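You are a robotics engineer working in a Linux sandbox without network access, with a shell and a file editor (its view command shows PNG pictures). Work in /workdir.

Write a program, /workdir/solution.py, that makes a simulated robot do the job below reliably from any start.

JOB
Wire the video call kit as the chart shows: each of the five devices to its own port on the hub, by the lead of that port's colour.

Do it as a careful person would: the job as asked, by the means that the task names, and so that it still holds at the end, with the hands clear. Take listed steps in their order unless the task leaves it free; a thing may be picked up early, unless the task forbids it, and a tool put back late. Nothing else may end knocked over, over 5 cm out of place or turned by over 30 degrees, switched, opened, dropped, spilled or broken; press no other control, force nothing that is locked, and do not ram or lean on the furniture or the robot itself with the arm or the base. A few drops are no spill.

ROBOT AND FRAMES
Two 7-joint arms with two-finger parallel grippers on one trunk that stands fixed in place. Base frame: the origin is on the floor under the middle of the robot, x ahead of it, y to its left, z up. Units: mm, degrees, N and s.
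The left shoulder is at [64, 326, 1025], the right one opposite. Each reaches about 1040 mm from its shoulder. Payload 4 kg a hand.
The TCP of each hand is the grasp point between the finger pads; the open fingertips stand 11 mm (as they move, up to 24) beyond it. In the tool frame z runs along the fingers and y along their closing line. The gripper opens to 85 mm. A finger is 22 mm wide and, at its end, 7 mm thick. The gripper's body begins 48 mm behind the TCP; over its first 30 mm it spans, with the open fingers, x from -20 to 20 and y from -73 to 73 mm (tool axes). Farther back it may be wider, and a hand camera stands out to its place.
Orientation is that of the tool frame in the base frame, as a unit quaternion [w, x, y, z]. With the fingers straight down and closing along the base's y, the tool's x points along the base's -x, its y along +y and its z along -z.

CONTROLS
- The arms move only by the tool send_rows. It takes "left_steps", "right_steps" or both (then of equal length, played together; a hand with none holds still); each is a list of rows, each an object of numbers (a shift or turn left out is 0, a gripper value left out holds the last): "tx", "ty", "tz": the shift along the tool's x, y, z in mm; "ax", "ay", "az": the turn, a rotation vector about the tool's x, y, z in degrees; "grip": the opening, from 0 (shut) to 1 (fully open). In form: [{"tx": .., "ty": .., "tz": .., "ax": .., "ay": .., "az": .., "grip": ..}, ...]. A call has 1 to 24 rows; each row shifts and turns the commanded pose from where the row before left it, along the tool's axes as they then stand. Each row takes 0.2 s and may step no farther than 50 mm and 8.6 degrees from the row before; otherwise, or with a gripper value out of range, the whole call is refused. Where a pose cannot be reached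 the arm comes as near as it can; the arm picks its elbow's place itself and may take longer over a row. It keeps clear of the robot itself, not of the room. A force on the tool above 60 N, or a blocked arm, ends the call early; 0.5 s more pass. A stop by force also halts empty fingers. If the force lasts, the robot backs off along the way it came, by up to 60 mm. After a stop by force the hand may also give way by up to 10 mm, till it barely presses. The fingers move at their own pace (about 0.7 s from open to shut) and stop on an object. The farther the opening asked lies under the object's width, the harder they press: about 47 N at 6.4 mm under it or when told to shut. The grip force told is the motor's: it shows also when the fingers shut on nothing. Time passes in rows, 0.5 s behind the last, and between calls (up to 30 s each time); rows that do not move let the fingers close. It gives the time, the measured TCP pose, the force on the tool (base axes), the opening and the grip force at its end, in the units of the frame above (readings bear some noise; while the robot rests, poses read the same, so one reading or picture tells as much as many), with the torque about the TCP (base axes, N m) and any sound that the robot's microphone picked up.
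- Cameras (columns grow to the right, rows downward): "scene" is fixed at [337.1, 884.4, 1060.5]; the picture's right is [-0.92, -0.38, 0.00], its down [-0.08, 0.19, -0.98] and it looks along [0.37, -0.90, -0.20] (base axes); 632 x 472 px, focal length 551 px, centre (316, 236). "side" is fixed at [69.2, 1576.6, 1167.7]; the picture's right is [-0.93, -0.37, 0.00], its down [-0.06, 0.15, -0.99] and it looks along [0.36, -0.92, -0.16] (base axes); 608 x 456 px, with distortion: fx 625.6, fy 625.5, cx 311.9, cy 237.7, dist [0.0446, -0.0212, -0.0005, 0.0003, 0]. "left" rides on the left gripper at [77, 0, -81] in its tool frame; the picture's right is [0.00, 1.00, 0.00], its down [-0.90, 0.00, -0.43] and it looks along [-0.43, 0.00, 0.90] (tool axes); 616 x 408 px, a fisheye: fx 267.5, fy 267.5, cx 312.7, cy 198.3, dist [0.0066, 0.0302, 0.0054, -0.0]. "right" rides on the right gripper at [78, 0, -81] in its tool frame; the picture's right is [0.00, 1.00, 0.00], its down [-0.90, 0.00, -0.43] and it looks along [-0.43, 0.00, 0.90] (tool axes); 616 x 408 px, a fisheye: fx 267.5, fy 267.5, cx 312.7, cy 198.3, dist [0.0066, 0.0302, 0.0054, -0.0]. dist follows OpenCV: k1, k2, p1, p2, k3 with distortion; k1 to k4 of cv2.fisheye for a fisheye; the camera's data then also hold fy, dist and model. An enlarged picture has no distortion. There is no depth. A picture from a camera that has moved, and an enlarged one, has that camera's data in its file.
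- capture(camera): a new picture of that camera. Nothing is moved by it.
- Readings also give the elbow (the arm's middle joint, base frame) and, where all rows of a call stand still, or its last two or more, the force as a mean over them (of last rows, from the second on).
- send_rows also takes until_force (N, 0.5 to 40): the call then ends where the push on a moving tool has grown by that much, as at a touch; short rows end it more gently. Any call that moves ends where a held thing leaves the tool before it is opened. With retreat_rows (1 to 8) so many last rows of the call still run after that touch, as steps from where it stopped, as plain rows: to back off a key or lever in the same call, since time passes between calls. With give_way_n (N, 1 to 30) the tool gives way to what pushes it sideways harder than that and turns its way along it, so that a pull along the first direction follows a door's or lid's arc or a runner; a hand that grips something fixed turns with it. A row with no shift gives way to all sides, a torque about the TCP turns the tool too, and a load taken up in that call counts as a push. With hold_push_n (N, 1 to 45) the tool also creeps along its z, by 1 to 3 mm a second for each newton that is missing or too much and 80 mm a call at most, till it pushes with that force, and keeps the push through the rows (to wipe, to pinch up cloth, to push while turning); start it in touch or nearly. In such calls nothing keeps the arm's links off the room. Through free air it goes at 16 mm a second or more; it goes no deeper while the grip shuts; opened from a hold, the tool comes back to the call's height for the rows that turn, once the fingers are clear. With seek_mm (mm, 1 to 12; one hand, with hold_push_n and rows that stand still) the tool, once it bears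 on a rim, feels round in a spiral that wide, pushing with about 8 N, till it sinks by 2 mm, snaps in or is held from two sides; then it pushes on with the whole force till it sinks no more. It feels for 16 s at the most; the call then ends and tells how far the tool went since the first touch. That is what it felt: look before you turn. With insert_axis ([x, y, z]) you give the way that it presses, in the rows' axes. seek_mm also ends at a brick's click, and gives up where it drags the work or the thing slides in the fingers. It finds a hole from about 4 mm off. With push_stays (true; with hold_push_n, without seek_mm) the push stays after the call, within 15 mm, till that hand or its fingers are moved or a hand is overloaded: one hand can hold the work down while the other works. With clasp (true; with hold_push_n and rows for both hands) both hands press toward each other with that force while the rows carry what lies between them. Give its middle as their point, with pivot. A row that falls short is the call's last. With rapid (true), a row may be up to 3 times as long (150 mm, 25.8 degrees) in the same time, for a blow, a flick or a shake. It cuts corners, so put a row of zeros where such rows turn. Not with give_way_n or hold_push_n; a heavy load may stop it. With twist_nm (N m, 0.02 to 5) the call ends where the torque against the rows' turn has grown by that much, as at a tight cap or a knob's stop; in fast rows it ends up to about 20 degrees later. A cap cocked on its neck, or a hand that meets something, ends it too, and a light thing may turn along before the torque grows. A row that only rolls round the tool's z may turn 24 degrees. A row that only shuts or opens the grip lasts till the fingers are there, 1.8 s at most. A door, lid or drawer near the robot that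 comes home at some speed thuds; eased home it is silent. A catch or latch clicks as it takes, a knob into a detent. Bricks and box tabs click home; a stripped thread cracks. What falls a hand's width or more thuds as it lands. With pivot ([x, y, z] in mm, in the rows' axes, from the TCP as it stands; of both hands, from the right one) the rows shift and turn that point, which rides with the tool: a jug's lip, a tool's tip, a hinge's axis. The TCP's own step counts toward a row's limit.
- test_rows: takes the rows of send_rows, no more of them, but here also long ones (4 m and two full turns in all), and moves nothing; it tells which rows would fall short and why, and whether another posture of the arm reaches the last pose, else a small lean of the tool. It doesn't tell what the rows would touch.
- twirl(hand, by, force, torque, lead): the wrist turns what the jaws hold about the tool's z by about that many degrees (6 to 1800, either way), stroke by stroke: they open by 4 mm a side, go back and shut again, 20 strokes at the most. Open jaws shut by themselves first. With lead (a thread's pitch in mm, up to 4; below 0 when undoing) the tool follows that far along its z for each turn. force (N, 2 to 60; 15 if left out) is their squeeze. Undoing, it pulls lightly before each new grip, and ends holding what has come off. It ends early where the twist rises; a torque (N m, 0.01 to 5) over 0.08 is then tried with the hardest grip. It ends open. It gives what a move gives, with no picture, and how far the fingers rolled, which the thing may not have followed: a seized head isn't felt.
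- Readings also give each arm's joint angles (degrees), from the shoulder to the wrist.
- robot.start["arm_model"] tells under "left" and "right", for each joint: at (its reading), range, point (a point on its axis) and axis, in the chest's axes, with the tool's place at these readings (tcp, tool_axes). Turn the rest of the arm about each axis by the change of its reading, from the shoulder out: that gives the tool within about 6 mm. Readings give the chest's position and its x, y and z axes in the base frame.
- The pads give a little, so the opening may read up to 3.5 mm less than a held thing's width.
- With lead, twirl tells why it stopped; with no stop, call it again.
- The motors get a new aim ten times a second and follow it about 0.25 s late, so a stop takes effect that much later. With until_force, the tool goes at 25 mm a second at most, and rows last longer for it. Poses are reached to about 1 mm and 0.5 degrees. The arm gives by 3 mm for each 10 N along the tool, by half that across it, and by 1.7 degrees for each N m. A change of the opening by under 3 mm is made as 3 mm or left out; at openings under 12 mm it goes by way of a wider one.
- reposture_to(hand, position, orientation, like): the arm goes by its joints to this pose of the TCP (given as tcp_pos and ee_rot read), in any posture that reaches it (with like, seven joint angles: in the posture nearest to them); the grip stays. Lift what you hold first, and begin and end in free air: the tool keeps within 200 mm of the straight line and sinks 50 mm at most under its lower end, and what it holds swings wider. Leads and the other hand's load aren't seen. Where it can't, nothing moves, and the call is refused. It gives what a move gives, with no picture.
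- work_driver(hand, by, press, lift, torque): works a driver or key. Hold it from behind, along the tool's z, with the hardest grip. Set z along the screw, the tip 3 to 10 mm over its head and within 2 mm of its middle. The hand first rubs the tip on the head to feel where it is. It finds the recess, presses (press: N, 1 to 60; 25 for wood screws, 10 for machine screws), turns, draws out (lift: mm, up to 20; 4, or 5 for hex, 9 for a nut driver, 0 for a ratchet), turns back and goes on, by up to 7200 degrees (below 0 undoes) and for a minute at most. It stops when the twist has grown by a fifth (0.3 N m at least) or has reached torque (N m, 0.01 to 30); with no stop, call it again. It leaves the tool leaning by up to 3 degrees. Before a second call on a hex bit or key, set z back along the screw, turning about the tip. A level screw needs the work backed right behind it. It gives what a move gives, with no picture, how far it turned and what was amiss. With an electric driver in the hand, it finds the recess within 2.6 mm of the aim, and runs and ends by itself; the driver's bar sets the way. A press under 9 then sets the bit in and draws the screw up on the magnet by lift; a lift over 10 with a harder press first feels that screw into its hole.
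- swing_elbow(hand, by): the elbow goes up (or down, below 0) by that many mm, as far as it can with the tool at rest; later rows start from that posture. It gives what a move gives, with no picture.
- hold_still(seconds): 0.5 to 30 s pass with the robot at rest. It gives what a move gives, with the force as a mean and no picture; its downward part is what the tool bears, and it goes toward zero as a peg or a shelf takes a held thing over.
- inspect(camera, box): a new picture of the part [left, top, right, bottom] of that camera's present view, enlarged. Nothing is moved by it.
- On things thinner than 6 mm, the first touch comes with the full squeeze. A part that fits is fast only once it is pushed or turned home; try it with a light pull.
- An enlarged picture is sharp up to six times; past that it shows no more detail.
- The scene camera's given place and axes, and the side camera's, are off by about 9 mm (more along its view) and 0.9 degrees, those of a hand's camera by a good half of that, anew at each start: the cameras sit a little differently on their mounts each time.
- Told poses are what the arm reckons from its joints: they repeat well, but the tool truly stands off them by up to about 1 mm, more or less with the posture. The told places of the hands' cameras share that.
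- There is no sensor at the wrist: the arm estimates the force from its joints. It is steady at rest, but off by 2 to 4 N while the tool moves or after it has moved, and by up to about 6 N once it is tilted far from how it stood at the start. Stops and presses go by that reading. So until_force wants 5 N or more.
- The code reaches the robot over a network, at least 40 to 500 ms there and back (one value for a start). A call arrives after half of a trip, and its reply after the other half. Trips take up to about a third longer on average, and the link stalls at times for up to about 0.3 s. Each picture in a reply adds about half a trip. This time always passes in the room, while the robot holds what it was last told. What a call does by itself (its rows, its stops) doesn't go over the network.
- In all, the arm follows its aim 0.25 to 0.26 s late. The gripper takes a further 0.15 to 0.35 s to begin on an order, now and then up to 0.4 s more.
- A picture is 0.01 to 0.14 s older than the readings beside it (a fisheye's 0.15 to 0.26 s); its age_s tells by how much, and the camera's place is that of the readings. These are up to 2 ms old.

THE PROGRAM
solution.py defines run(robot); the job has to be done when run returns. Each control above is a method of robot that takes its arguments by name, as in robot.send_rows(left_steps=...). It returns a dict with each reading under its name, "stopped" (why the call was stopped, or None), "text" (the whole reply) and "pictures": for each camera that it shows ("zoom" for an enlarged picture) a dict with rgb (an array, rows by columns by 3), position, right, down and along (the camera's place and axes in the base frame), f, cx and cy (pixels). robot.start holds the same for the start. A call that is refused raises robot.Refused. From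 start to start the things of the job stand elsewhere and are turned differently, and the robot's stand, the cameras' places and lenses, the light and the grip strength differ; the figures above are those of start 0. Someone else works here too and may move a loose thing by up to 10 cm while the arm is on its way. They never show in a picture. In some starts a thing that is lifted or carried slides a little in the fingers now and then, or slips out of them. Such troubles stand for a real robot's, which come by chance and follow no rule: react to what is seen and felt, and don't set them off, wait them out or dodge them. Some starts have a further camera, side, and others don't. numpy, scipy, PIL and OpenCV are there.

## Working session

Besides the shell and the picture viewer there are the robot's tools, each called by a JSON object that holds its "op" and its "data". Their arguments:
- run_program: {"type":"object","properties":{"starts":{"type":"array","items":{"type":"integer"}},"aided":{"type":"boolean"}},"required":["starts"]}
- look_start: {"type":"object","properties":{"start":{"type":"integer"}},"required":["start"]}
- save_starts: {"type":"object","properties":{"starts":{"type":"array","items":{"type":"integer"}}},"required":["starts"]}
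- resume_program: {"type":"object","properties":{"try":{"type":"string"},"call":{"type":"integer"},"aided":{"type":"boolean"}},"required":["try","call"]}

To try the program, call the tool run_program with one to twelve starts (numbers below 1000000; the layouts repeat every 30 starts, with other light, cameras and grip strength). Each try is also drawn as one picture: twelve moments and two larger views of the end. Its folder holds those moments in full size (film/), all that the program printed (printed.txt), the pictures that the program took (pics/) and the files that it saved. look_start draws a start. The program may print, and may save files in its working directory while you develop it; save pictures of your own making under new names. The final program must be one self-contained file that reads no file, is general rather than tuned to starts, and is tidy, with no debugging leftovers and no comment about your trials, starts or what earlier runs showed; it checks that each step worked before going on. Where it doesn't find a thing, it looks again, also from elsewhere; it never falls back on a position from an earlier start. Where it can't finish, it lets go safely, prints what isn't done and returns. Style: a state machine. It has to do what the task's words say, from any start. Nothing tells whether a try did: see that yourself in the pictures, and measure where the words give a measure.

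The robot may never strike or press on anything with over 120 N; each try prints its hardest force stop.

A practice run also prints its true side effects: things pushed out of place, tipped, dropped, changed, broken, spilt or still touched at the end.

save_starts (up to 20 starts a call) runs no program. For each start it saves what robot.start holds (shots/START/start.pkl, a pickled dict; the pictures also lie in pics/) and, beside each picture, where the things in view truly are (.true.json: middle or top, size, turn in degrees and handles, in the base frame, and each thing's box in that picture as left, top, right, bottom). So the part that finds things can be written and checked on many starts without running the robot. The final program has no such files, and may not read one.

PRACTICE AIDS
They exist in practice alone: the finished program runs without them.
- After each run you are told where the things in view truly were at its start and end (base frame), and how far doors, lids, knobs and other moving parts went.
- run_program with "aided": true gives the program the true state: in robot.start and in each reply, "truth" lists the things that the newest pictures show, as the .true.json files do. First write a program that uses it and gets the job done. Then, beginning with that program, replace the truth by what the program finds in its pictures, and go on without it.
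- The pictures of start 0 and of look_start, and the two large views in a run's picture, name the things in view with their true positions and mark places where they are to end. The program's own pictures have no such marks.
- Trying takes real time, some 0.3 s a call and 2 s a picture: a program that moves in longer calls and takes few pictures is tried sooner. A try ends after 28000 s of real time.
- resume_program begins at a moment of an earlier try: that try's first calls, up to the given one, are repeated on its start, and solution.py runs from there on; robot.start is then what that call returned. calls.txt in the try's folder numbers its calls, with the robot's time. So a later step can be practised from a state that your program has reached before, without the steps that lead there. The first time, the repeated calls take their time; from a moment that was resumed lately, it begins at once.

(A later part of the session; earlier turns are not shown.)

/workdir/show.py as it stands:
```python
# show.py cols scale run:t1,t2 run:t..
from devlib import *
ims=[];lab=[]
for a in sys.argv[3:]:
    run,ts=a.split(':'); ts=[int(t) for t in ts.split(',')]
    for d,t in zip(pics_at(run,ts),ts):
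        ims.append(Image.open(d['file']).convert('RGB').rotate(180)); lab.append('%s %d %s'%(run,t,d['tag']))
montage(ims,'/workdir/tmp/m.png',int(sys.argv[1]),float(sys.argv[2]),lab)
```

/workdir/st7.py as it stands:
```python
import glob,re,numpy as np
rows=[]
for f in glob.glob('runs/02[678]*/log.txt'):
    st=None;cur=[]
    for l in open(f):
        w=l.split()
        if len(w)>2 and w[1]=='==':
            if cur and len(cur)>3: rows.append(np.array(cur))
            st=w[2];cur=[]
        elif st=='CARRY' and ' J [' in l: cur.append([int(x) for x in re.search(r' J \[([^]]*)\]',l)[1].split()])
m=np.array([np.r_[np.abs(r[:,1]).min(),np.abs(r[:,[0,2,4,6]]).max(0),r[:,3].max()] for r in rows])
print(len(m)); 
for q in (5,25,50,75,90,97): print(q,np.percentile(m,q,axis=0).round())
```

{"op": "run_program", "data": {"starts": [510,511,512,513,514,515,517,518,519,522,531,533]}}

```text
start 510: the program ran to its end; ended at 3511 s after 1773 calls; force stops 0; side effects: none; picture: runs/029_start510/film.png
truly, at the start (base frame, mm): blue lead middle [642.0, 183.0, 742.0]; blue plug middle [645.0, 305.0, 745.0], turned -7.0 degrees; blue plug middle [689.0, 299.0, 745.0], turned -8.0 degrees; yellow lead middle [606.0, -246.0, 744.0]; yellow plug middle [540.0, -161.0, 747.0], turned 28.0 degrees; yellow plug middle [577.0, -143.0, 747.0], turned 24.0 degrees; green lead middle [547.0, -9.0, 743.0]; green plug middle [568.0, 108.0, 747.0], turned -21.0 degrees; green plug middle [609.0, 93.0, 747.0], turned -21.0 degrees; red lead middle [543.0, 193.0, 743.0]; red plug middle [551.0, 314.0, 746.0], turned -6.0 degrees; red plug middle [595.0, 309.0, 746.0], turned -6.0 degrees; white lead middle [652.0, -173.0, 743.0]; white plug middle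 [641.0, -6.0, 746.0], turned -6.0 degrees; white plug middle [682.0, -24.0, 746.0], turned 0.0 degrees
truly, at the end (base frame, mm): blue lead middle [595.0, 321.0, 763.0]; blue plug middle [689.0, 154.0, 782.0], turned -90.0 degrees; blue plug middle [689.0, 449.0, 782.0], turned 93.0 degrees; yellow lead middle [603.0, 260.0, 763.0]; yellow plug middle [691.0, 198.0, 782.0], turned -91.0 degrees; yellow plug middle [692.0, 317.0, 782.0], turned -89.0 degrees; green lead middle [587.0, 9.0, 759.0]; green plug middle [691.0, 109.0, 782.0], turned -89.0 degrees; green plug middle [691.0, -90.0, 782.0], turned -91.0 degrees; red lead middle [562.0, 32.0, 753.0]; red plug middle [692.0, 22.0, 782.0], turned -93.0 degrees; red plug middle [475.0, 53.0, 638.0], turned 39.0 degrees; white lead middle [596.0, -136.0, 764.0]; white plug middle [689.0, -335.0, 782.0], turned -91.0 degrees; white plug middle [689.0, 65.0, 782.0], turned -89.0 degrees
Not done: 1 of the red lead's plugs are not in their ports.

start 511: the program ran to its end; ended at 1445 s after 538 calls; force stops 0; side effects: none; picture: runs/029_start511/film.png
truly, at the start (base frame, mm): blue lead middle [643.0, 320.0, 742.0]; blue plug middle [617.0, 455.0, 745.0], turned 2.0 degrees; blue plug middle [661.0, 456.0, 745.0], turned 2.0 degrees; yellow lead middle [569.0, -207.0, 743.0]; yellow plug middle [545.0, -103.0, 747.0], turned 1.0 degrees; yellow plug middle [589.0, -102.0, 747.0], turned 1.0 degrees; green lead middle [495.0, 92.0, 742.0]; green plug middle [530.0, 207.0, 747.0], turned -28.0 degrees; green plug middle [570.0, 187.0, 747.0], turned -28.0 degrees; red lead middle [533.0, 248.0, 743.0]; red plug middle [531.0, 373.0, 746.0], turned -10.0 degrees; red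 plug middle [574.0, 365.0, 746.0], turned -10.0 degrees; white lead middle [660.0, -156.0, 742.0]; white plug middle [616.0, -12.0, 746.0], turned 26.0 degrees; white plug middle [656.0, 7.0, 746.0], turned 26.0 degrees
truly, at the end (base frame, mm): blue lead middle [583.0, 358.0, 771.0]; blue plug middle [689.0, 499.0, 782.0], turned -89.0 degrees; blue plug middle [688.0, 204.0, 782.0], turned 90.0 degrees; yellow lead middle [603.0, 310.0, 762.0]; yellow plug middle [690.0, 248.0, 782.0], turned -92.0 degrees; yellow plug middle [691.0, 367.0, 782.0], turned -89.0 degrees; green lead middle [630.0, 41.0, 771.0]; green plug middle [691.0, 159.0, 782.0], turned -89.0 degrees; green plug middle [691.0, -40.0, 782.0], turned -90.0 degrees; red lead middle [634.0, -40.0, 765.0]; red plug middle [692.0, 72.0, 782.0], turned -90.0 degrees; red plug middle [691.0, -158.0, 782.0], turned -91.0 degrees; white lead middle [613.0, -89.0, 756.0]; white plug middle [689.0, -285.0, 782.0], turned -91.0 degrees; white plug middle [688.0, 115.0, 781.0], turned -87.0 degrees

start 512: the program ran to its end; ended at 1425 s after 552 calls; force stops 0; side effects: none; picture: runs/029_start512/film.png
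truly, at the start (base frame, mm): blue lead middle [667.0, 171.0, 742.0]; blue plug middle [638.0, 301.0, 745.0], turned 10.0 degrees; blue plug middle [682.0, 309.0, 745.0], turned 10.0 degrees; yellow lead middle [626.0, -281.0, 743.0]; yellow plug middle [588.0, -182.0, 747.0], turned 9.0 degrees; yellow plug middle [631.0, -175.0, 747.0], turned 9.0 degrees; green lead middle [588.0, -14.0, 743.0]; green plug middle [571.0, 102.0, 747.0], turned 4.0 degrees; green plug middle [615.0, 105.0, 747.0], turned 4.0 degrees; red lead middle [546.0, 348.0, 743.0]; red plug middle [584.0, 467.0, 746.0], turned -28.0 degrees; red plug middle [622.0, 446.0, 746.0], turned -28.0 degrees; white lead middle [678.0, -217.0, 773.0]; white plug middle [621.0, -81.0, 746.0], turned 17.0 degrees; white plug middle [663.0, -68.0, 746.0], turned 17.0 degrees
truly, at the end (base frame, mm): blue lead middle [583.0, 314.0, 769.0]; blue plug middle [690.0, 449.0, 782.0], turned -89.0 degrees; blue plug middle [689.0, 154.0, 782.0], turned 88.0 degrees; yellow lead middle [601.0, 259.0, 771.0]; yellow plug middle [691.0, 198.0, 782.0], turned -91.0 degrees; yellow plug middle [692.0, 318.0, 782.0], turned -90.0 degrees; green lead middle [587.0, 14.0, 761.0]; green plug middle [691.0, 110.0, 782.0], turned -90.0 degrees; green plug middle [691.0, -90.0, 782.0], turned -90.0 degrees; red lead middle [584.0, -96.0, 764.0]; red plug middle [692.0, 22.0, 782.0], turned -90.0 degrees; red plug middle [691.0, -208.0, 782.0], turned -90.0 degrees; white lead middle [577.0, -133.0, 759.0]; white plug middle [689.0, -335.0, 782.0], turned -92.0 degrees; white plug middle [689.0, 66.0, 782.0], turned 90.0 degrees

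start 513: the program ran to its end; ended at 2640 s after 878 calls; force stops 0; side effects: none; picture: runs/029_start513/film.png
truly, at the start (base frame, mm): blue lead middle [663.0, 275.0, 742.0]; blue plug middle [644.0, 408.0, 745.0], turned 6.0 degrees; blue plug middle [688.0, 412.0, 745.0], turned 6.0 degrees; yellow lead middle [564.0, -200.0, 745.0]; yellow plug middle [548.0, -93.0, 747.0], turned -2.0 degrees; yellow plug middle [585.0, -98.0, 747.0], turned 0.0 degrees; green lead middle [536.0, 70.0, 743.0]; green plug middle [543.0, 190.0, 747.0], turned -14.0 degrees; green plug middle [586.0, 179.0, 747.0], turned -14.0 degrees; red lead middle [586.0, 469.0, 743.0]; red plug middle [634.0, 585.0, 746.0], turned -33.0 degrees; red plug middle [671.0, 561.0, 746.0], turned -33.0 degrees; white lead middle [585.0, -103.0, 742.0]; white plug middle [625.0, 52.0, 746.0], turned -22.0 degrees; white plug middle [666.0, 35.0, 746.0], turned -23.0 degrees
truly, at the end (base frame, mm): blue lead middle [584.0, 360.0, 771.0]; blue plug middle [690.0, 500.0, 782.0], turned -90.0 degrees; blue plug middle [689.0, 204.0, 782.0], turned 89.0 degrees; yellow lead middle [601.0, 310.0, 772.0]; yellow plug middle [691.0, 248.0, 782.0], turned -91.0 degrees; yellow plug middle [692.0, 368.0, 782.0], turned -90.0 degrees; green lead middle [637.0, 44.0, 769.0]; green plug middle [690.0, 159.0, 782.0], turned -89.0 degrees; green plug middle [691.0, -41.0, 782.0], turned -89.0 degrees; red lead middle [593.0, -39.0, 758.0]; red plug middle [692.0, 72.0, 782.0], turned -90.0 degrees; red plug middle [692.0, -158.0, 782.0], turned -90.0 degrees; white lead middle [606.0, -89.0, 777.0]; white plug middle [689.0, 116.0, 782.0], turned -90.0 degrees;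 white plug middle [689.0, -285.0, 782.0], turned 88.0 degrees

start 514: the program ran to its end; ended at 2337 s after 760 calls; force stops 0; side effects: none; picture: runs/029_start514/film.png
truly, at the start (base frame, mm): blue lead middle [598.0, 329.0, 742.0]; blue plug middle [640.0, 460.0, 745.0], turned -27.0 degrees; blue plug middle [679.0, 439.0, 745.0], turned -27.0 degrees; yellow lead middle [595.0, -201.0, 743.0]; yellow plug middle [540.0, -109.0, 747.0], turned 19.0 degrees; yellow plug middle [582.0, -96.0, 747.0], turned 19.0 degrees; green lead middle [563.0, 3.0, 743.0]; green plug middle [528.0, 118.0, 747.0], turned 6.0 degrees; green plug middle [572.0, 123.0, 747.0], turned 6.0 degrees; red lead middle [510.0, 269.0, 742.0]; red plug middle [523.0, 393.0, 746.0], turned -16.0 degrees; red plug middle [565.0, 381.0, 746.0], turned -16.0 degrees; white lead middle [572.0, -151.0, 747.0]; white plug middle [640.0, -13.0, 746.0], turned -30.0 degrees; white plug middle [678.0, -35.0, 746.0], turned -31.0 degrees
truly, at the end (base frame, mm): blue lead middle [602.0, 351.0, 761.0]; blue plug middle [689.0, 204.0, 782.0], turned -92.0 degrees; blue plug middle [689.0, 499.0, 782.0], turned -88.0 degrees; yellow lead middle [602.0, 306.0, 765.0]; yellow plug middle [691.0, 248.0, 782.0], turned -91.0 degrees; yellow plug middle [692.0, 367.0, 782.0], turned -89.0 degrees; green lead middle [586.0, 60.0, 760.0]; green plug middle [691.0, 159.0, 782.0], turned -89.0 degrees; green plug middle [691.0, -40.0, 782.0], turned -91.0 degrees; red lead middle [588.0, -43.0, 761.0]; red plug middle [692.0, 71.0, 782.0], turned -89.0 degrees; red plug middle [692.0, -158.0, 782.0], turned -91.0 degrees; white lead middle [630.0, -60.0, 776.0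]; white plug middle [688.0, 115.0, 782.0], turned -89.0 degrees; white plug middle [689.0, -285.0, 782.0], turned -91.0 degrees

start 515: the program ran to its end; ended at 1193 s after 553 calls; force stops 0; side effects: none; picture: runs/029_start515/film.png
truly, at the start (base frame, mm): blue lead middle [620.0, 220.0, 742.0]; blue plug middle [603.0, 357.0, 745.0], turned -2.0 degrees; blue plug middle [647.0, 355.0, 745.0], turned -2.0 degrees; yellow lead middle [556.0, -243.0, 743.0]; yellow plug middle [544.0, -136.0, 747.0], turned -6.0 degrees; yellow plug middle [588.0, -141.0, 747.0], turned -6.0 degrees; green lead middle [616.0, -24.0, 743.0]; green plug middle [575.0, 89.0, 747.0], turned 9.0 degrees; green plug middle [619.0, 96.0, 747.0], turned 9.0 degrees; red lead middle [577.0, 390.0, 743.0]; red plug middle [607.0, 510.0, 746.0], turned -21.0 degrees; red plug middle [648.0, 494.0, 746.0], turned -21.0 degrees; white lead middle [630.0, -193.0, 743.0]; white plug middle [620.0, -34.0, 747.0], turned -4.0 degrees; white plug middle [663.0, -36.0, 746.0], turned -4.0 degrees
truly, at the end (base frame, mm): blue lead middle [593.0, 302.0, 761.0]; blue plug middle [690.0, 450.0, 782.0], turned -89.0 degrees; blue plug middle [689.0, 154.0, 782.0], turned -91.0 degrees; yellow lead middle [591.0, 257.0, 764.0]; yellow plug middle [692.0, 318.0, 782.0], turned -90.0 degrees; yellow plug middle [691.0, 198.0, 782.0], turned -90.0 degrees; green lead middle [586.0, 11.0, 764.0]; green plug middle [691.0, 109.0, 782.0], turned -89.0 degrees; green plug middle [691.0, -90.0, 782.0], turned -91.0 degrees; red lead middle [583.0, -89.0, 767.0]; red plug middle [692.0, 22.0, 782.0], turned -90.0 degrees; red plug middle [691.0, -208.0, 782.0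], turned -90.0 degrees; white lead middle [573.0, -136.0, 767.0]; white plug middle [688.0, 64.0, 781.0], turned -85.0 degrees; white plug middle [689.0, -335.0, 782.0], turned 90.0 degrees

start 517: the program ran to its end; ended at 3005 s after 1074 calls; force stops 0; side effects: none; picture: runs/029_start517/film.png
truly, at the start (base frame, mm): blue lead middle [575.0, 308.0, 742.0]; blue plug middle [624.0, 436.0, 745.0], turned -30.0 degrees; blue plug middle [662.0, 413.0, 745.0], turned -30.0 degrees; yellow lead middle [593.0, -200.0, 743.0]; yellow plug middle [532.0, -112.0, 747.0], turned 23.0 degrees; yellow plug middle [572.0, -95.0, 747.0], turned 23.0 degrees; green lead middle [559.0, -1.0, 743.0]; green plug middle [515.0, 101.0, 747.0], turned 15.0 degrees; green plug middle [558.0, 112.0, 747.0], turned 15.0 degrees; red lead middle [637.0, 403.0, 746.0]; red plug middle [599.0, 520.0, 746.0], turned 7.0 degrees; red plug middle [642.0, 526.0, 746.0], turned 7.0 degrees; white lead middle [614.0, -30.0, 746.0]; white plug middle [620.0, 128.0, 746.0], turned -12.0 degrees; white plug middle [664.0, 119.0, 746.0], turned -12.0 degrees
truly, at the end (base frame, mm): blue lead middle [603.0, 349.0, 756.0]; blue plug middle [688.0, 203.0, 782.0], turned -90.0 degrees; blue plug middle [690.0, 500.0, 782.0], turned -90.0 degrees; yellow lead middle [603.0, 308.0, 762.0]; yellow plug middle [691.0, 248.0, 782.0], turned -91.0 degrees; yellow plug middle [691.0, 367.0, 782.0], turned -89.0 degrees; green lead middle [589.0, 62.0, 758.0]; green plug middle [691.0, 159.0, 782.0], turned -89.0 degrees; green plug middle [691.0, -40.0, 782.0], turned -91.0 degrees; red lead middle [618.0, -46.0, 770.0]; red plug middle [692.0, 71.0, 782.0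], turned -89.0 degrees; red plug middle [691.0, -158.0, 782.0], turned 90.0 degrees; white lead middle [573.0, -92.0, 766.0]; white plug middle [689.0, -285.0, 782.0], turned 90.0 degrees; white plug middle [689.0, 116.0, 782.0], turned -90.0 degrees

start 518: the program ran to its end; ended at 1424 s after 678 calls; force stops 0; side effects: none; picture: runs/029_start518/film.png
truly, at the start (base frame, mm): blue lead middle [616.0, 143.0, 742.0]; blue plug middle [562.0, 272.0, 745.0], turned 1.0 degrees; blue plug middle [606.0, 273.0, 745.0], turned 1.0 degrees; yellow lead middle [563.0, -297.0, 743.0]; yellow plug middle [515.0, -200.0, 747.0], turned 14.0 degrees; yellow plug middle [558.0, -190.0, 747.0], turned 14.0 degrees; green lead middle [546.0, -61.0, 743.0]; green plug middle [564.0, 58.0, 747.0], turned -19.0 degrees; green plug middle [606.0, 43.0, 747.0], turned -19.0 degrees; red lead middle [678.0, 340.0, 748.0]; red plug middle [635.0, 443.0, 746.0], turned 33.0 degrees; red plug middle [671.0, 467.0, 746.0], turned 33.0 degrees; white lead middle [659.0, -190.0, 742.0]; white plug middle [640.0, -39.0, 746.0], turned 14.0 degrees; white plug middle [682.0, -29.0, 746.0], turned 14.0 degrees
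truly, at the end (base frame, mm): blue lead middle [582.0, 247.0, 764.0]; blue plug middle [689.0, 399.0, 783.0], turned -89.0 degrees; blue plug middle [689.0, 105.0, 782.0], turned -94.0 degrees; yellow lead middle [592.0, 201.0, 777.0]; yellow plug middle [691.0, 267.0, 782.0], turned 91.0 degrees; yellow plug middle [691.0, 148.0, 782.0], turned -90.0 degrees; green lead middle [587.0, -40.0, 760.0]; green plug middle [691.0, 59.0, 782.0], turned -89.0 degrees; green plug middle [691.0, -140.0, 782.0], turned -91.0 degrees; red lead middle [585.0, -132.0, 765.0]; red plug middle [692.0, -28.0, 782.0], turned -89.0 degrees; red plug middle [690.0, -258.0, 782.0], turned -90.0 degrees; white lead middle [602.0, -184.0, 760.0]; white plug middle [688.0, -384.0, 782.0], turned -95.0 degrees; white plug middle [689.0, 15.0, 782.0], turned -90.0 degrees

start 519: the program ran to its end; ended at 1201 s after 560 calls; force stops 0; side effects: none; picture: runs/029_start519/film.png
truly, at the start (base frame, mm): blue lead middle [652.0, 188.0, 742.0]; blue plug middle [643.0, 318.0, 745.0], turned 7.0 degrees; blue plug middle [686.0, 324.0, 745.0], turned 7.0 degrees; yellow lead middle [625.0, -243.0, 743.0]; yellow plug middle [592.0, -141.0, 747.0], turned 6.0 degrees; yellow plug middle [636.0, -136.0, 747.0], turned 6.0 degrees; green lead middle [571.0, -42.0, 743.0]; green plug middle [590.0, 68.0, 747.0], turned -6.0 degrees; green plug middle [634.0, 63.0, 747.0], turned -6.0 degrees; red lead middle [501.0, 320.0, 742.0]; red plug middle [541.0, 439.0, 746.0], turned -29.0 degrees; red plug middle [579.0, 417.0, 746.0], turned -29.0 degrees; white lead middle [650.0, -170.0, 743.0]; white plug middle [614.0, -25.0, 746.0], turned 24.0 degrees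; white plug middle [654.0, -7.0, 746.0], turned 24.0 degrees
truly, at the end (base frame, mm): blue lead middle [580.0, 257.0, 760.0]; blue plug middle [689.0, 400.0, 782.0], turned -89.0 degrees; blue plug middle [689.0, 104.0, 782.0], turned -91.0 degrees; yellow lead middle [592.0, 214.0, 772.0]; yellow plug middle [691.0, 148.0, 782.0], turned -90.0 degrees; yellow plug middle [691.0, 268.0, 782.0], turned 90.0 degrees; green lead middle [593.0, -30.0, 763.0]; green plug middle [691.0, 60.0, 782.0], turned -89.0 degrees; green plug middle [691.0, -140.0, 782.0], turned -90.0 degrees; red lead middle [584.0, -143.0, 764.0]; red plug middle [692.0, -28.0, 782.0], turned -90.0 degrees; red plug middle [692.0, -258.0, 782.0], turned -90.0 degrees; white lead middle [577.0, -173.0, 767.0]; white plug middle [689.0, 16.0, 782.0], turned -89.0 degrees; white plug middle [689.0, -385.0, 782.0], turned 90.0 degrees

start 522: the program ran to its end; ended at 2498 s after 832 calls; force stops 0; side effects: none; picture: runs/029_start522/film.png
truly, at the start (base frame, mm): blue lead middle [639.0, 277.0, 742.0]; blue plug middle [639.0, 417.0, 745.0], turned -18.0 degrees; blue plug middle [681.0, 403.0, 745.0], turned -19.0 degrees; yellow lead middle [535.0, -149.0, 743.0]; yellow plug middle [543.0, -42.0, 747.0], turned -16.0 degrees; yellow plug middle [585.0, -54.0, 747.0], turned -16.0 degrees; green lead middle [572.0, 71.0, 743.0]; green plug middle [556.0, 190.0, 747.0], turned -2.0 degrees; green plug middle [600.0, 188.0, 747.0], turned -5.0 degrees; red lead middle [643.0, 473.0, 743.0]; red plug middle [647.0, 565.0, 746.0], turned 29.0 degrees; red plug middle [685.0, 586.0, 746.0], turned 28.0 degrees; white lead middle [641.0, -53.0, 742.0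]; white plug middle [611.0, 103.0, 746.0], turned 2.0 degrees; white plug middle [653.0, 106.0, 746.0], turned 4.0 degrees
truly, at the end (base frame, mm): blue lead middle [602.0, 403.0, 761.0]; blue plug middle [689.0, 254.0, 782.0], turned -91.0 degrees; blue plug middle [690.0, 550.0, 782.0], turned -89.0 degrees; yellow lead middle [593.0, 350.0, 763.0]; yellow plug middle [691.0, 417.0, 782.0], turned -89.0 degrees; yellow plug middle [691.0, 297.0, 782.0], turned -90.0 degrees; green lead middle [636.0, 68.0, 774.0]; green plug middle [691.0, 209.0, 782.0], turned 92.0 degrees; green plug middle [691.0, 9.0, 782.0], turned -88.0 degrees; red lead middle [618.0, 11.0, 785.0]; red plug middle [692.0, 122.0, 782.0], turned 90.0 degrees; red plug middle [692.0, -108.0, 782.0], turned -90.0 degrees; white lead middle [636.0, -11.0, 760.0]; white plug middle [689.0, -235.0, 782.0], turned -91.0 degrees; white plug middle [689.0, 165.0, 782.0], turned 93.0 degrees

start 531: the program ran to its end; ended at 1585 s after 645 calls; force stops 0; side effects: none; picture: runs/029_start531/film.png
truly, at the start (base frame, mm): blue lead middle [622.0, 200.0, 742.0]; blue plug middle [641.0, 303.0, 745.0], turned 7.0 degrees; blue plug middle [685.0, 308.0, 745.0], turned 7.0 degrees; yellow lead middle [563.0, -289.0, 743.0]; yellow plug middle [537.0, -185.0, 747.0], turned 2.0 degrees; yellow plug middle [581.0, -183.0, 747.0], turned 2.0 degrees; green lead middle [610.0, -19.0, 743.0]; green plug middle [595.0, 97.0, 747.0], turned 4.0 degrees; green plug middle [639.0, 100.0, 747.0], turned 4.0 degrees; red lead middle [632.0, 375.0, 743.0]; red plug middle [621.0, 472.0, 746.0], turned 31.0 degrees; red plug middle [658.0, 495.0, 746.0], turned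 31.0 degrees; white lead middle [647.0, -199.0, 742.0]; white plug middle [638.0, -39.0, 746.0], turned -5.0 degrees; white plug middle [682.0, -43.0, 746.0], turned -5.0 degrees
truly, at the end (base frame, mm): blue lead middle [610.0, 304.0, 767.0]; blue plug middle [689.0, 154.0, 781.0], turned -90.0 degrees; blue plug middle [689.0, 450.0, 782.0], turned 90.0 degrees; yellow lead middle [590.0, 257.0, 772.0]; yellow plug middle [691.0, 318.0, 782.0], turned -90.0 degrees; yellow plug middle [691.0, 198.0, 782.0], turned -89.0 degrees; green lead middle [599.0, 9.0, 765.0]; green plug middle [691.0, 110.0, 782.0], turned -89.0 degrees; green plug middle [691.0, -90.0, 782.0], turned -91.0 degrees; red lead middle [589.0, -86.0, 761.0]; red plug middle [692.0, 22.0, 782.0], turned -89.0 degrees; red plug middle [691.0, -208.0, 782.0], turned -91.0 degrees; white lead middle [602.0, -147.0, 765.0]; white plug middle [689.0, -334.0, 782.0], turned -91.0 degrees; white plug middle [689.0, 66.0, 782.0], turned 90.0 degrees

start 533: the program ran to its end; ended at 1577 s after 572 calls; force stops 0; side effects: none; picture: runs/029_start533/film.png
truly, at the start (base frame, mm): blue lead middle [600.0, 421.0, 742.0]; blue plug middle [648.0, 551.0, 745.0], turned -36.0 degrees; blue plug middle [684.0, 526.0, 746.0], turned -36.0 degrees; yellow lead middle [546.0, -144.0, 743.0]; yellow plug middle [509.0, -44.0, 747.0], turned 8.0 degrees; yellow plug middle [552.0, -38.0, 747.0], turned 8.0 degrees; green lead middle [646.0, 87.0, 743.0]; green plug middle [584.0, 189.0, 747.0], turned 21.0 degrees; green plug middle [625.0, 205.0, 747.0], turned 21.0 degrees; red lead middle [508.0, 364.0, 742.0]; red plug middle [546.0, 484.0, 746.0], turned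 -28.0 degrees; red plug middle [585.0, 463.0, 746.0], turned -28.0 degrees; white lead middle [676.0, -38.0, 743.0]; white plug middle [639.0, 104.0, 746.0], turned 28.0 degrees; white plug middle [678.0, 125.0, 746.0], turned 28.0 degrees
truly, at the end (base frame, mm): blue lead middle [601.0, 402.0, 765.0]; blue plug middle [689.0, 254.0, 782.0], turned -91.0 degrees; blue plug middle [689.0, 550.0, 782.0], turned -90.0 degrees; yellow lead middle [592.0, 358.0, 761.0]; yellow plug middle [691.0, 418.0, 782.0], turned -89.0 degrees; yellow plug middle [691.0, 298.0, 782.0], turned -90.0 degrees; green lead middle [641.0, 71.0, 761.0]; green plug middle [691.0, 210.0, 782.0], turned 90.0 degrees; green plug middle [691.0, 10.0, 782.0], turned -90.0 degrees; red lead middle [601.0, -20.0, 760.0]; red plug middle [692.0, 122.0, 782.0], turned -90.0 degrees; red plug middle [690.0, -108.0, 782.0], turned -90.0 degrees; white lead middle [604.0, -39.0, 774.0]; white plug middle [689.0, 166.0, 782.0], turned 90.0 degrees; white plug middle [688.0, -234.0, 782.0], turned 87.0 degrees
```

```bash
cd /workdir; cp solution.py tmp/solution_029.py; ./py mv.py $(cd runs; ls -d 029*); grep -c SHORT runs/029*/log.txt | tr '\n' ' '; grep -h FAULT -A12 runs/029*/log.txt | head -30; sed -i "s/02\[678\]/029/" st7.py; ./py st7.py
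```

```text
##### 029_start510 126g 246g 361b 591b 
  702 r yellow [541 -162] -> 199 [621 284] g11.2 w15.9 e0/0@13 e4/14@13 SEAT | 983y 1081w 1325w 
  1443 pull l red cord [537 233] [580 141] [0 1] 82] cord742.7 w2.0 | 1544r 
  1656 r red [571 293] -> -208 g28.0 BARRED56.8 | 
  1664 pull l red cord [580 211] [560 91] [0 1] 83] cord748.6 w1.2 THUD | 
  1771 replug l red [689 22] -> 22 [560 -238] w11.6 | 
  1808 replug l red [689 22] -> 22 [560 -238] w11.6 | 
  1846 replug l red [689 22] -> 22 [560 -238] w11.6 | 
  1879 replug l red [689 22] -> 22 [560 -238] w11.6 | 
  1915 replug l red [689 22] -> 22 [560 -238] w11.6 | 
  1950 replug r red [689 22] -> 22 [560 -288] w12.0 | 
  1981 replug l red [689 22] -> 22 [560 -238] w11.6 | 
  2013 replug l red [689 22] -> 22 [560 -238] w11.6 | 
  2049 replug l red [689 22] -> 22 [560 -238] w11.6 | 
  2082 replug l red [689 21] -> 22 [560 -238] w11.6 | 
  2113 replug l red [689 22] -> 22 [560 -238] w11.6 | 
  2148 replug l red [689 22] -> 22 [560 -238] w11.6 | 
  2181 replug l red [689 22] -> 22 [560 -238] w11.6 | 
  2213 replug l red [689 21] -> 22 [560 -238] w11.6 | 
  2245 replug r red [689 22] -> 22 [560 -288] w12.0 | 
  2278 replug l red [689 22] -> 22 [560 -238] w11.6 | 
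  2313 replug l red [689 22] -> 22 [560 -238] w11.6 | 
  2351 replug l red [689 22] -> 22 [560 -238] w11.6 | 
  2387 replug l red [689 21] -> 22 [560 -238] w11.6 | 
  2423 replug l red [689 21] -> 22 [560 -238] w11.6 | 
  2460 replug l red [689 22] -> 22 [560 -238] w11.6 | 
  2503 replug l red [689 21] -> 22 [560 -238] w11.6 | 
  2547 replug l red [689 22] -> 22 [560 -238] w11.6 | 
  2589 replug l red [689 22] -> 22 [560 -238] w11.6 | 
  2631 replug l red [689 22] -> 22 [560 -238] w11.6 | 
  2670 replug l red [690 21] -> 22 [560 -238] w11.6 | 
  2708 replug l red [689 22] -> 22 [560 -238] w11.6 | 
  2750 replug l red [689 22] -> 22 [560 -238] w11.6 | 
  2794 replug l red [689 22] -> 22 [560 -238] w11.6 | 
  2836 replug l red [689 21] -> 22 [560 -238] w11.6 | 
  2879 replug l red [689 22] -> 22 [560 -238] w11.6 | 
  2919 replug l red [689 21] -> 22 [560 -238] w11.6 | 
  2961 replug l red [689 21] -> 22 [560 -238] w11.6 | 
  3001 replug l red [689 21] -> 22 [560 -238] w11.6 | 
  3042 replug l red [689 22] -> 22 [560 -238] w11.6 | 
  3086 replug l red [689 22] -> 22 [560 -238] w11.6 | 
  3140 replug l red [689 22] -> 22 [560 -238] w11.6 | 
  3197 replug l red [689 21] -> 22 [560 -238] w11.6 | 
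  3252 replug l red [689 22] -> 22 [560 -238] w11.6 | 
  3311 replug l red [689 21] -> 22 [560 -238] w11.6 | 
  3364 replug l red [689 22] -> 22 [560 -238] w11.6 | 
  3414 replug l red [689 22] -> 22 [560 -238] w11.6 | 
  3461 replug l red [690 20] -> 22 [560 -238] w11.6 | 
  3513 replug l red [690 22] -> 22 [560 -238] w11.6 | 
  3564 replug l red [689 22] -> 22 [560 -238] w11.6 | 
  3613 replug l red [690 21] -> 22 [560 -238] w12.0 | 
  3663 replug l red [690 22] -> 22 [560 -238] w12.0 | 
  3711 replug l red [690 21] -> 22 [560 -238] w12.0 | 
##### 029_start511 162w 425w 562r 697r 859g 992g 1120y 1340y 1446b 1653b 
##### 029_start512 157b 402b 524y 735y 871w 1087w 1224g 1349g 1450r 1692r 
##### 029_start513 168g 
  302 r green [615 192] -> -40 w16.0 lay | 
  463 r green [572 38] -> -40 c(z14 p-1) w14.4 lay SHORT | 593g 740b 985b 1111y 1329y 
  1453 pull r white cord [594 -24] [580 -85] [-0 1] 82] cord743.2 w2.9 | 
  1553 r white [481 -162] -> -285 [580 75] w21.1 SHORT | 1630r 1889r 
  2002 r white [481 -163] -> -285 [560 75] w20.8 | 
  2069 r white [478 -162] -> -285 [560 75] w20.8 SHORT | 
  2135 pull l white cord [524 -147] [600 -60] [0 -1] 51] cord743.2 w3.2 | 
  2235 move l white on side [584 -57] [595 421] [600 -60] -90 52] c(z12 p0 side) w12.0 | 
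  2290 pull r white cord [601 -90] [580 -235] [-0 1] 44] cord743.2 w2.9 | 2414w 
  2569 move l white on side [510 -148] [560 40] 30 -52] c(z13 p2 side) w12.0 | 
  2638 pull r white cord [527 -220] [600 -235] [-0 1] 75] cord743.2 w3.2 | 2767w 
##### 029_start514 168b 425b 585y 884y 1031g 1168g 1287r 
  1499 pull l red cord [545 254] [579 64] [0 -1] 113] cord742.6 w2.9 | 1649r 
  1782 move l white [600 147] [594 421] [599 -61] -90 0] w21.3 | 
  2030 pull l white cord [545 263] [559 214] [-0 1] 106] cord756.6 w2.5 | 2137w 
  2273 replug r white [689 -284] -> -286 [579 -176] w21.3 POP e1/10@21 SEAT | 
  2573 l white [603 -203] -> 116 BARRED40.8 | 
  2590 pull r white cord [590 -317] [579 -186] [-0 1] 115] cord742.6 w2.9 | 
  2737 l white [580 -198] -> 116 w22.4 lay | 2857w 
##### 029_start515 123b 251b 365y 562y 681w 
  915 r white [559 -286] -> -335 w20.9 e0/0@22 e1/11@20 SEAT | 1038g 1164g 1260r 1493r 
##### 029_start517 166g 305g 
  433 l yellow [530 -114] -> 248 [559 433] g17.2 c(z2 p2) BARREDNone | 
  456 l blue [624 438] -> 204 [579 589] SHORT c(z2 p-1) w17.2 e3/8@10 SEAT UNWIRED UNWIRED | 
  706 replug l blue [683 207] -> 204 w16.8 | 
  770 replug l green [689 160] -> 160 w16.0 POP e8/12@13 SEAT | 
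  889 replug l blue [689 205] -> 204 w17.2 POP e2/8@11 SEAT | 
  998 pull l blue cord [555 426] [579 564] [0 1] 43] cord747.8 w2.0 | 1097b 1208y 
  1423 l yellow [562 331] -> 367 c(z7 p5 side) | 
  1437 pull l yellow cord [526 298] [559 364] [0 1] 45] cord740.3 w3.2 | 1519y 
  1619 move l white [621 130] [594 396] [579 -86] -90 0] w21.2 UNWIRED UNWIRED UNWIRED UNWIRED UNWIRED | 
  1852 replug l yellow [683 251] -> 248 w16.0 | 
  1912 replug l yellow [688 369] -> 367 w16.0 | 
  1967 replug l green [689 160] -> 160 w16.0 POP e7/14@17 SEAT | 
  2073 replug l blue [689 502] -> 500 w17.2 POP e4/9@9 SEAT | 
  2174 replug l yellow [690 251] -> 248 w16.0 POP e4/13@13 SEAT | 
  2289 replug l yellow [688 370] -> 367 w16.0 | 
  2346 replug l blue [690 207] -> 204 w17.2 POP e3/8@9 SEAT | 
  2461 replug l yellow [690 370] -> 367 w16.0 POP e8/13@10 SEAT | 2587w 2854r 3022r 
  3195 l white [568 11] -> 116 c(z13 p-34) w0.0 SHORT | 3292w 
##### 029_start518 132g 242g 345b 461b 
  587 r yellow [558 -193] -> 148 [600 258] w16.0 SHORT STOPPED lay SHORT THUD SHORT SHORT SHORT SHORT SHORT | 765w 996w 
  1101 l yellow [607 128] -> 148 [600 258] g12.2 c(z2 p1) BARRED36.1 | 
  1113 l yellow [634 66] -> 148 [600 258] g20.7 BARRED46.3 | 
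  1122 pull l yellow cord [566 96] [600 240] [-0 1] 52] cord741.8 w2.9 | 
  1208 move l yellow on side [597 229] [595 415] [620 215] -90 52] c(z12 p-9 side) w14.0 SHORT | 1352y 1512y 1613r 1841r 
##### 029_start519 149b 395b 510y 745y 849g 960g 1048w 1325w 1428r 1627r 
##### 029_start522 165g 313g 450b 682b 809y 997y 
  1108 r white [611 104] -> 166 [561 -244] g12.5 w21.6 STOPPED lay | 
  1267 r white [652 106] -> -236 g17.7 w22.1 lay | 1396w 
  1554 r white [594 -92] -> 166 c(z13 p4 side) | 
  1573 pull r white cord [645 -41] [560 139] [-0 1] 73] g11.4 cordNone | 
  1619 r white [594 -92] -> 166 c(z13 p4 side) | 
  1639 pull l red cord [634 434] [580 239] [-0 1] 130] cord742.9 w2.4 | 
  1777 r white [594 -92] -> 166 c(z12 p5 side) | 
  1787 l red [556 284] -> 122 [580 -164] w16.0 | 
  1854 r white [594 -93] -> 166 c(z13 p4 side) | 
  1864 replug r white [690 -235] -> -236 [560 24] w21.1 POP e-0/9@15 SEAT | 
  2113 move r white [609 -100] [560 -61] 90 0] w21.1 | 
  2199 l white [561 -59] -> 166 w21.1 e1/1@21 e1/12@25 SEAT | 
  2407 pull l red cord [537 104] [560 -61] [0 -1] 100] cord742.9 w2.9 | 2537r 2691r 
##### 029_start531 129g 264g 
  380 l blue [641 305] -> 154 [560 439] w17.6 THUD LOST | 463r 739r 849b 1054b 1168y 1374y 
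  1482 pull r white cord [634 -137] [580 -235] [0 1] 99] cord742.1 w2.6 | 1597w 
  1856 l white [558 -3] -> 66 c(z15 p-31) w12.2 lay | 1953w 
##### 029_start533 172g 322g 466y 681y 796r 1049r 1171b 1378b 
  1495 pull r white cord [638 -61] [580 -160] [0 1] 190] cord742.6 w2.4 | 1628w 1749w 
runs/029_start510/log.txt:0 runs/029_start511/log.txt:0 runs/029_start512/log.txt:0 runs/029_start513/log.txt:3 runs/029_start514/log.txt:0 runs/029_start515/log.txt:0 runs/029_start517/log.txt:2 runs/029_start518/log.txt:8 runs/029_start519/log.txt:0 runs/029_start522/log.txt:0 runs/029_start531/log.txt:0 runs/029_start533/log.txt:0 88
5 [ 9. 12. 54. 70. 54. 79.]
25 [ 17.  28.  62. 113.  70.  92.]
50 [ 39.  44.  76. 133. 104. 101.]
75 [ 47.  72. 120. 142. 130. 117.]
90 [ 55.  90. 130. 153. 142. 125.]
97 [ 58. 103. 134. 159. 157. 137.]
```

```bash
cd /workdir && awk '$1>=1650 && $1<=1812' runs/029_start510/log.txt | grep -v "pic\|plan" | cut -c1-190 | head -90; ./py show.py 4 0.6 029_start510:1690,1694,1786,1822 029_start517:720,1868,1928,2305
```

```text
 1650   . jump r [ 665.5  -36.2 1020.3] err [-0.1  0.  -0.1] 0.2 F [-1.  -1.4  0.2] w 30.4 t 1227.8 J [  18   59  -52   25 -133 -100  -37]  
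 1653   . jump r [ 595.  -312.7 1021. ] err [-0.3  0.3  0.6] 0.3 F [-1.8 -1.2 -0.7] w 30.4 t 1231.7 J [ -29   42  -64   72 -140  -83  -30]  
 1656 plug red round [570.5 293.3 749.6] yaw 102 pitch -1 score 0.74
 1656 == CHOOSE
 1656 == LOOK
 1660   . jump r [ 461.3  214.4 1000. ] err [ 0.5  0.6 -0.3] 0.4 F [-0.9 -0.8  0.4] w 30.4 t 1237.8 J [  22   51  -60   62 -144  -63   32]  
 1660   . rows 3  r [461.  213.4 900. ] err [ 0.2 -0.4 -0.3] 0.2 F [-2.  -0.1 -0.4] w 16.4 t 1239.2 J [  21   56  -56   73 -139  -50   29]  
 1663   . rows 3  r [567.5 235.9 868.9] err [-0.1 -0.5  0.2] 0.1 F [-1.2  0.1 -0.8] w 16.4 t 1241.7 J [  25   69  -56   46 -140  -61   45]  
 1663 close round [570.5 294.5 745.5] yaw 102.5 pitch 1.4 roll -2.3 [[0.8, 0.72]]
 1664 barred 56.87040146891376
 1664 == CHOOSE
 1664 == LOOK
 1667   . rows 6  r [ 565.1  198.8 1039.6] err [-0.2  0.1 -0.4] 0.2 F [-1.1 -0.3 -0.9] w 16.4 t 1245.8 J [  26   58  -61   33 -143  -81   48]  
 1671   . jump r [ 450.2 -480.3 1039.9] err [ 0.2 -0.3 -0.1] 0.2 F [-0.5 -1.2  0.1] w 16.4 t 1251.6 J [ -85   32  -91  101 -144  -66  -13]  
 1675   . jump l [ 469.7  207.1 1020. ] err [-0.1 -0.2  0.3] 0.5 F [2.  0.4 0.5] w 21.2 t 1258.9 J [-27  36 -74  89  35  82  39]  
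 1676   . rows 3  l [470.  206.9 919.5] err [ 0.2 -0.4 -0.2] 0.2 F [ 0.5 -1.1 -1.1] w 16.4 t 1260.4 J [-24  42 -68 100  42  68  32]  
 1678   . rows 3  l [579.8 210.1 874.6] err [ 0.1 -1.1 -0.1] 0.2 F [-0.1  1.4  0.3] w 16.4 t 1262.3 J [-17  55 -61  81  48  73  40]  
 1679 cord [580.9 211.8 748.6]
 1679 grip 16 [ 0.   0.  16.1] tilt 0 lean 0 cost 3.1
 1679 == GRASP
 1680   . rows 2  l [581.  210.7 835.1] err [ 0.1 -1.1  0.4] 0.3 F [ 0.7 -0.1  0.1] w 16.4 t 1264.0 J [-16  58 -59  83  51  69  40]  
 1681   . rows 4  l [581.2 210.8 786.6] err [ 0.3 -1.  -0.1] 0.3 F [ 0.5 -0.5  1.7] w 16.4 t 1265.7 J [-16  62 -57  85  55  64  37]  
 1683   . rows 12 {'until_force': 6} l [580.8 211.  765.5] err [-0.1 -0.8  0. ] 0.3 F [1.4 0.6 2.4] w 16.4 t 1268.9 J [-15  63 -55  86  56  62  36] stopped in row 12 (left hand): the force o
 1683 touch True short 0.8
 1683   . rows 1  l [581.  211.  766.4] err [ 0.1 -0.8 -0.1] 0.3 F [1.5 0.2 0.8] w 16.4 t 1269.8 J [-15  63 -55  86  56  62  36]  
 1687   . rows 1  l [581.  211.  766.3] err [ 0.1 -0.8 -0.2] 0.3 F [1.3 0.1 0.8] w 1.2 t 1271.4 J [-15  63 -55  86  56  62  37]  
 1687 width 1.2
 1687 == CARRY
 1702   . rows 8 {'until_force': 16} l [581.1 211.3 874.3] err [ 0.2 -0.5 -0.4] 0.3 F [-0.3 -1.  -0.8] w 1.2 t 1276.5 J [-17  54 -61  81  48  73  42]  
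 1710   . rows 6 {'until_force': 16} l [570.7 133.9 870.7] err [ 0.1 -0.5 -0.5] 0.1 F [0.7 0.2 0.4] w 1.2 t 1280.3 J [ -7  56 -60  78  48  73  36]  
 1718   . rows 6 {'until_force': 16} l [560.7  56.6 866.8] err [ 0.5 -0.4 -0.8] 0.1 F [ 0.1  0.6 -0.5] w 1.2 t 1284.2 J [  3  58 -58  72  48  75  30]  
 1728   . rows 8 {'until_force': 16} l [560.   -3.5 782.2] err [-0.1 -0.5 -0.4] 0.3 F [1.9 1.2 0.4] w 1.2 t 1289.1 J [ 11  66 -54  69  52  69  26]  
 1728 == LET_GO
 1734   . rows 10 {'until_force': 6} l [560.5  -3.3 765.2] err [ 0.4 -0.3  0. ] 0.2 F [ 0.4 -0.5  0.6] w 1.2 t 1291.5 J [ 11  67 -53  69  52  67  25] stopped in row 8 (left hand): the force 
 1736   . rows 1  l [560.4  -3.4 766.3] err [ 0.3 -0.4  0.1] 0.2 F [ 0.7 -0.9 -0.4] w 1.2 t 1292.5 J [ 11  67 -53  69  52  68  25]  
 1739   . rows 1  l [560.5  -3.4 766.4] err [ 0.4 -0.4  0.2] 0.2 F [ 0.8 -1.  -0.4] w 14.0 t 1293.8 J [ 11  67 -53  69  52  68  25]  
 1743   . rows 6  l [560.2  -3.4 826.8] err [ 0.1 -0.4  0.6] 0.2 F [ 0.1  0.1 -1.1] w 14.4 t 1295.8 J [ 11  62 -54  67  49  73  28]  
 1743 == SURVEY
 1748   . rows 7  l [ 559.5   -3.5 1040. ] err [-0.6 -0.5  0. ] 0.2 F [ 1.8  0.8 -0.7] w 14.0 t 1298.0 J [ 17  52 -58  42  42 100  38]  ['heard: thud']
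 1754   . jump l [ 663.9  509.2 1024. ] err [ 0.2 -0.5  0. ] 0.4 F [ 1.7 -1.9 -1.4] w 14.0 t 1305.5 J [-38  62 -87  45  68 103 170]  
 1758   . jump l [ 593.3  231.8 1023.6] err [-0.  -1.1 -0.4] 0.2 F [ 0.4 -0.1  0.5] w 14.0 t 1308.9 J [-19  43 -64  70  41  84 141]  
 1762   . jump l [ 449.8  480.  1039.7] err [-0.2  0.  -0.3] 0.2 F [ 0.6 -1.2  1.1] w 14.0 t 1313.6 J [-85  34 -93 102  38  67 165]  
 1765   . jump r [ 665.5  -36.3 1019.6] err [-0.1 -0.1 -0.8] 0.3 F [-1.9 -1.5 -0.2] w 16.4 t 1319.1 J [  18   59  -51   25 -134 -100  -37]  
 1769   . jump r [ 595.4 -313.2 1020.3] err [ 0.1 -0.2 -0.1] 0.3 F [-1.6 -1.6 -0.6] w 16.4 t 1322.9 J [ -30   42  -65   72 -140  -83  -30]  
 1771 == CHOOSE
 1771 == LOOK
 1774   . jump r [ 450.8 -480.2 1039.5] err [ 0.8 -0.2 -0.5] 0.3 F [-0.2 -1.1 -0.4] w 16.4 t 1328.0 J [ -85   33  -91  101 -143  -67  -13]  
 1776   . jump l [ 654.4  131.4 1051. ] err [ 0.4 -0.4  0.2] 0.2 F [0.  1.3 0.8] w 14.0 t 1332.7 J [ -3  45 -59  58  48  83 136]  
 1778   . rows 5  l [654.4  22.6 907. ] err [0.4 0.8 1.2] 0.1 F [-0.2 -0.9 -0.9] w 24.0 t 1335.2 J [ 10  56 -51  63  54  70 122]  
 1778 == GRASP
 1778   . rows 2  l [664.8  21.8 867.2] err [0.5 0.  0. ] 0.2 F [ 0.7 -0.4  1.3] w 24.0 t 1336.3 J [ 10  59 -49  63  55  66 121]  
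 1779   . rows 4  l [677.1  21.8 821.5] err [0.3 0.  0.7] 0.1 F [0.  0.  1.4] w 24.0 t 1337.9 J [ 10  63 -48  62  58  63 120]  
 1781   . rows 9 {'until_force': 6} l [682.4  22.7 800.5] err [-0.1  0.9  1. ] 0.1 F [0.  0.  1.9] w 24.0 t 1340.4 J [ 11  65 -47  62  59  62 120]  
 1781 touch False short 0.9
 1782   . rows 1  l [681.7  21.6 800.1] err [-0.8 -0.2  0.6] 0.1 F [0.1 0.3 2. ] w 24.0 t 1342.1 J [ 11  65 -47  62  59  61 120]  
 1784   . rows 1  l [682.3  22.9 800. ] err [-0.2  1.1  0.5] 0.3 F [-0.6  2.5  2.6] w 11.6 t 1343.7 J [ 11  65 -47  62  59  62 120]  
 1784 width 11.6
 1785 held red [1.3, -0.1, 0.0, 0.0, 0.0, 0.0] tip [ 1.3 -0.   0. ] score 0.00 w 11.6
 1785 wide red [0.9, -0.0, 0.3, 0.0, 1.6, 0.0] tip [ 0.9 -0.  -0.5] score 0.00 w 11.6
 1786   . rows 1  l [682.3  21.5 799.9] err [-0.2 -0.3  0.4] 0.3 F [1.  0.9 1.8] w 24.0 t 1345.5 J [ 11  65 -47  62  59  62 120]  
 1787   . rows 4  l [666.6  22.4 857.9] err [-0.3  0.6  0.4] 0.3 F [ 1.1 -1.8  0.9] w 24.0 t 1347.0 J [ 10  60 -49  63  56  66 120]  
 1787 == SURVEY
 1788   . rows 6  l [ 599.7   22.2 1040.3] err [-0.3  0.4  0.3] 0.2 F [ 1.  -0.5  0. ] w 24.0 t 1349.0 J [ 11  44 -55  60  47  82 124]  
 1790   . jump l [ 663.5  510.  1024.5] err [-0.2  0.3  0.5] 0.2 F [ 0.8 -0.7  1.3] w 24.0 t 1352.3 J [-38  62 -87  45  68 103 171]  
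 1794   . jump l [ 592.8  232.4 1024.8] err [-0.5 -0.5  0.8] 0.3 F [ 1.1 -0.2  0.2] w 24.0 t 1355.5 J [-19  42 -64  70  41  84 142]  
 1798   . jump l [ 449.9  480.5 1039.9] err [-0.1  0.5 -0.1] 0.3 F [ 0.5 -0.5  0.1] w 24.0 t 1360.2 J [-85  34 -93 101  38  68 165]  
 1801   . jump r [ 665.8  -36.7 1019.5] err [ 0.2 -0.5 -0.9] 0.3 F [-2.3 -1.7 -0.5] w 16.4 t 1365.6 J [  18   58  -51   26 -134 -100  -38]  
 1805   . jump r [ 595.5 -313.  1019.8] err [ 0.2 -0.  -0.6] 0.2 F [-0.7 -1.1 -0.6] w 16.4 t 1369.7 J [ -29   42  -65   72 -140  -83  -30]  
 1807 == CHOOSE
 1808 == LOOK
 1810   . jump r [ 450.2 -480.  1039.5] err [ 0.2  0.  -0.5] 0.1 F [-0.4 -1.3 -1.3] w 16.4 t 1374.7 J [ -85   33  -92  101 -143  -67  -14]  
```

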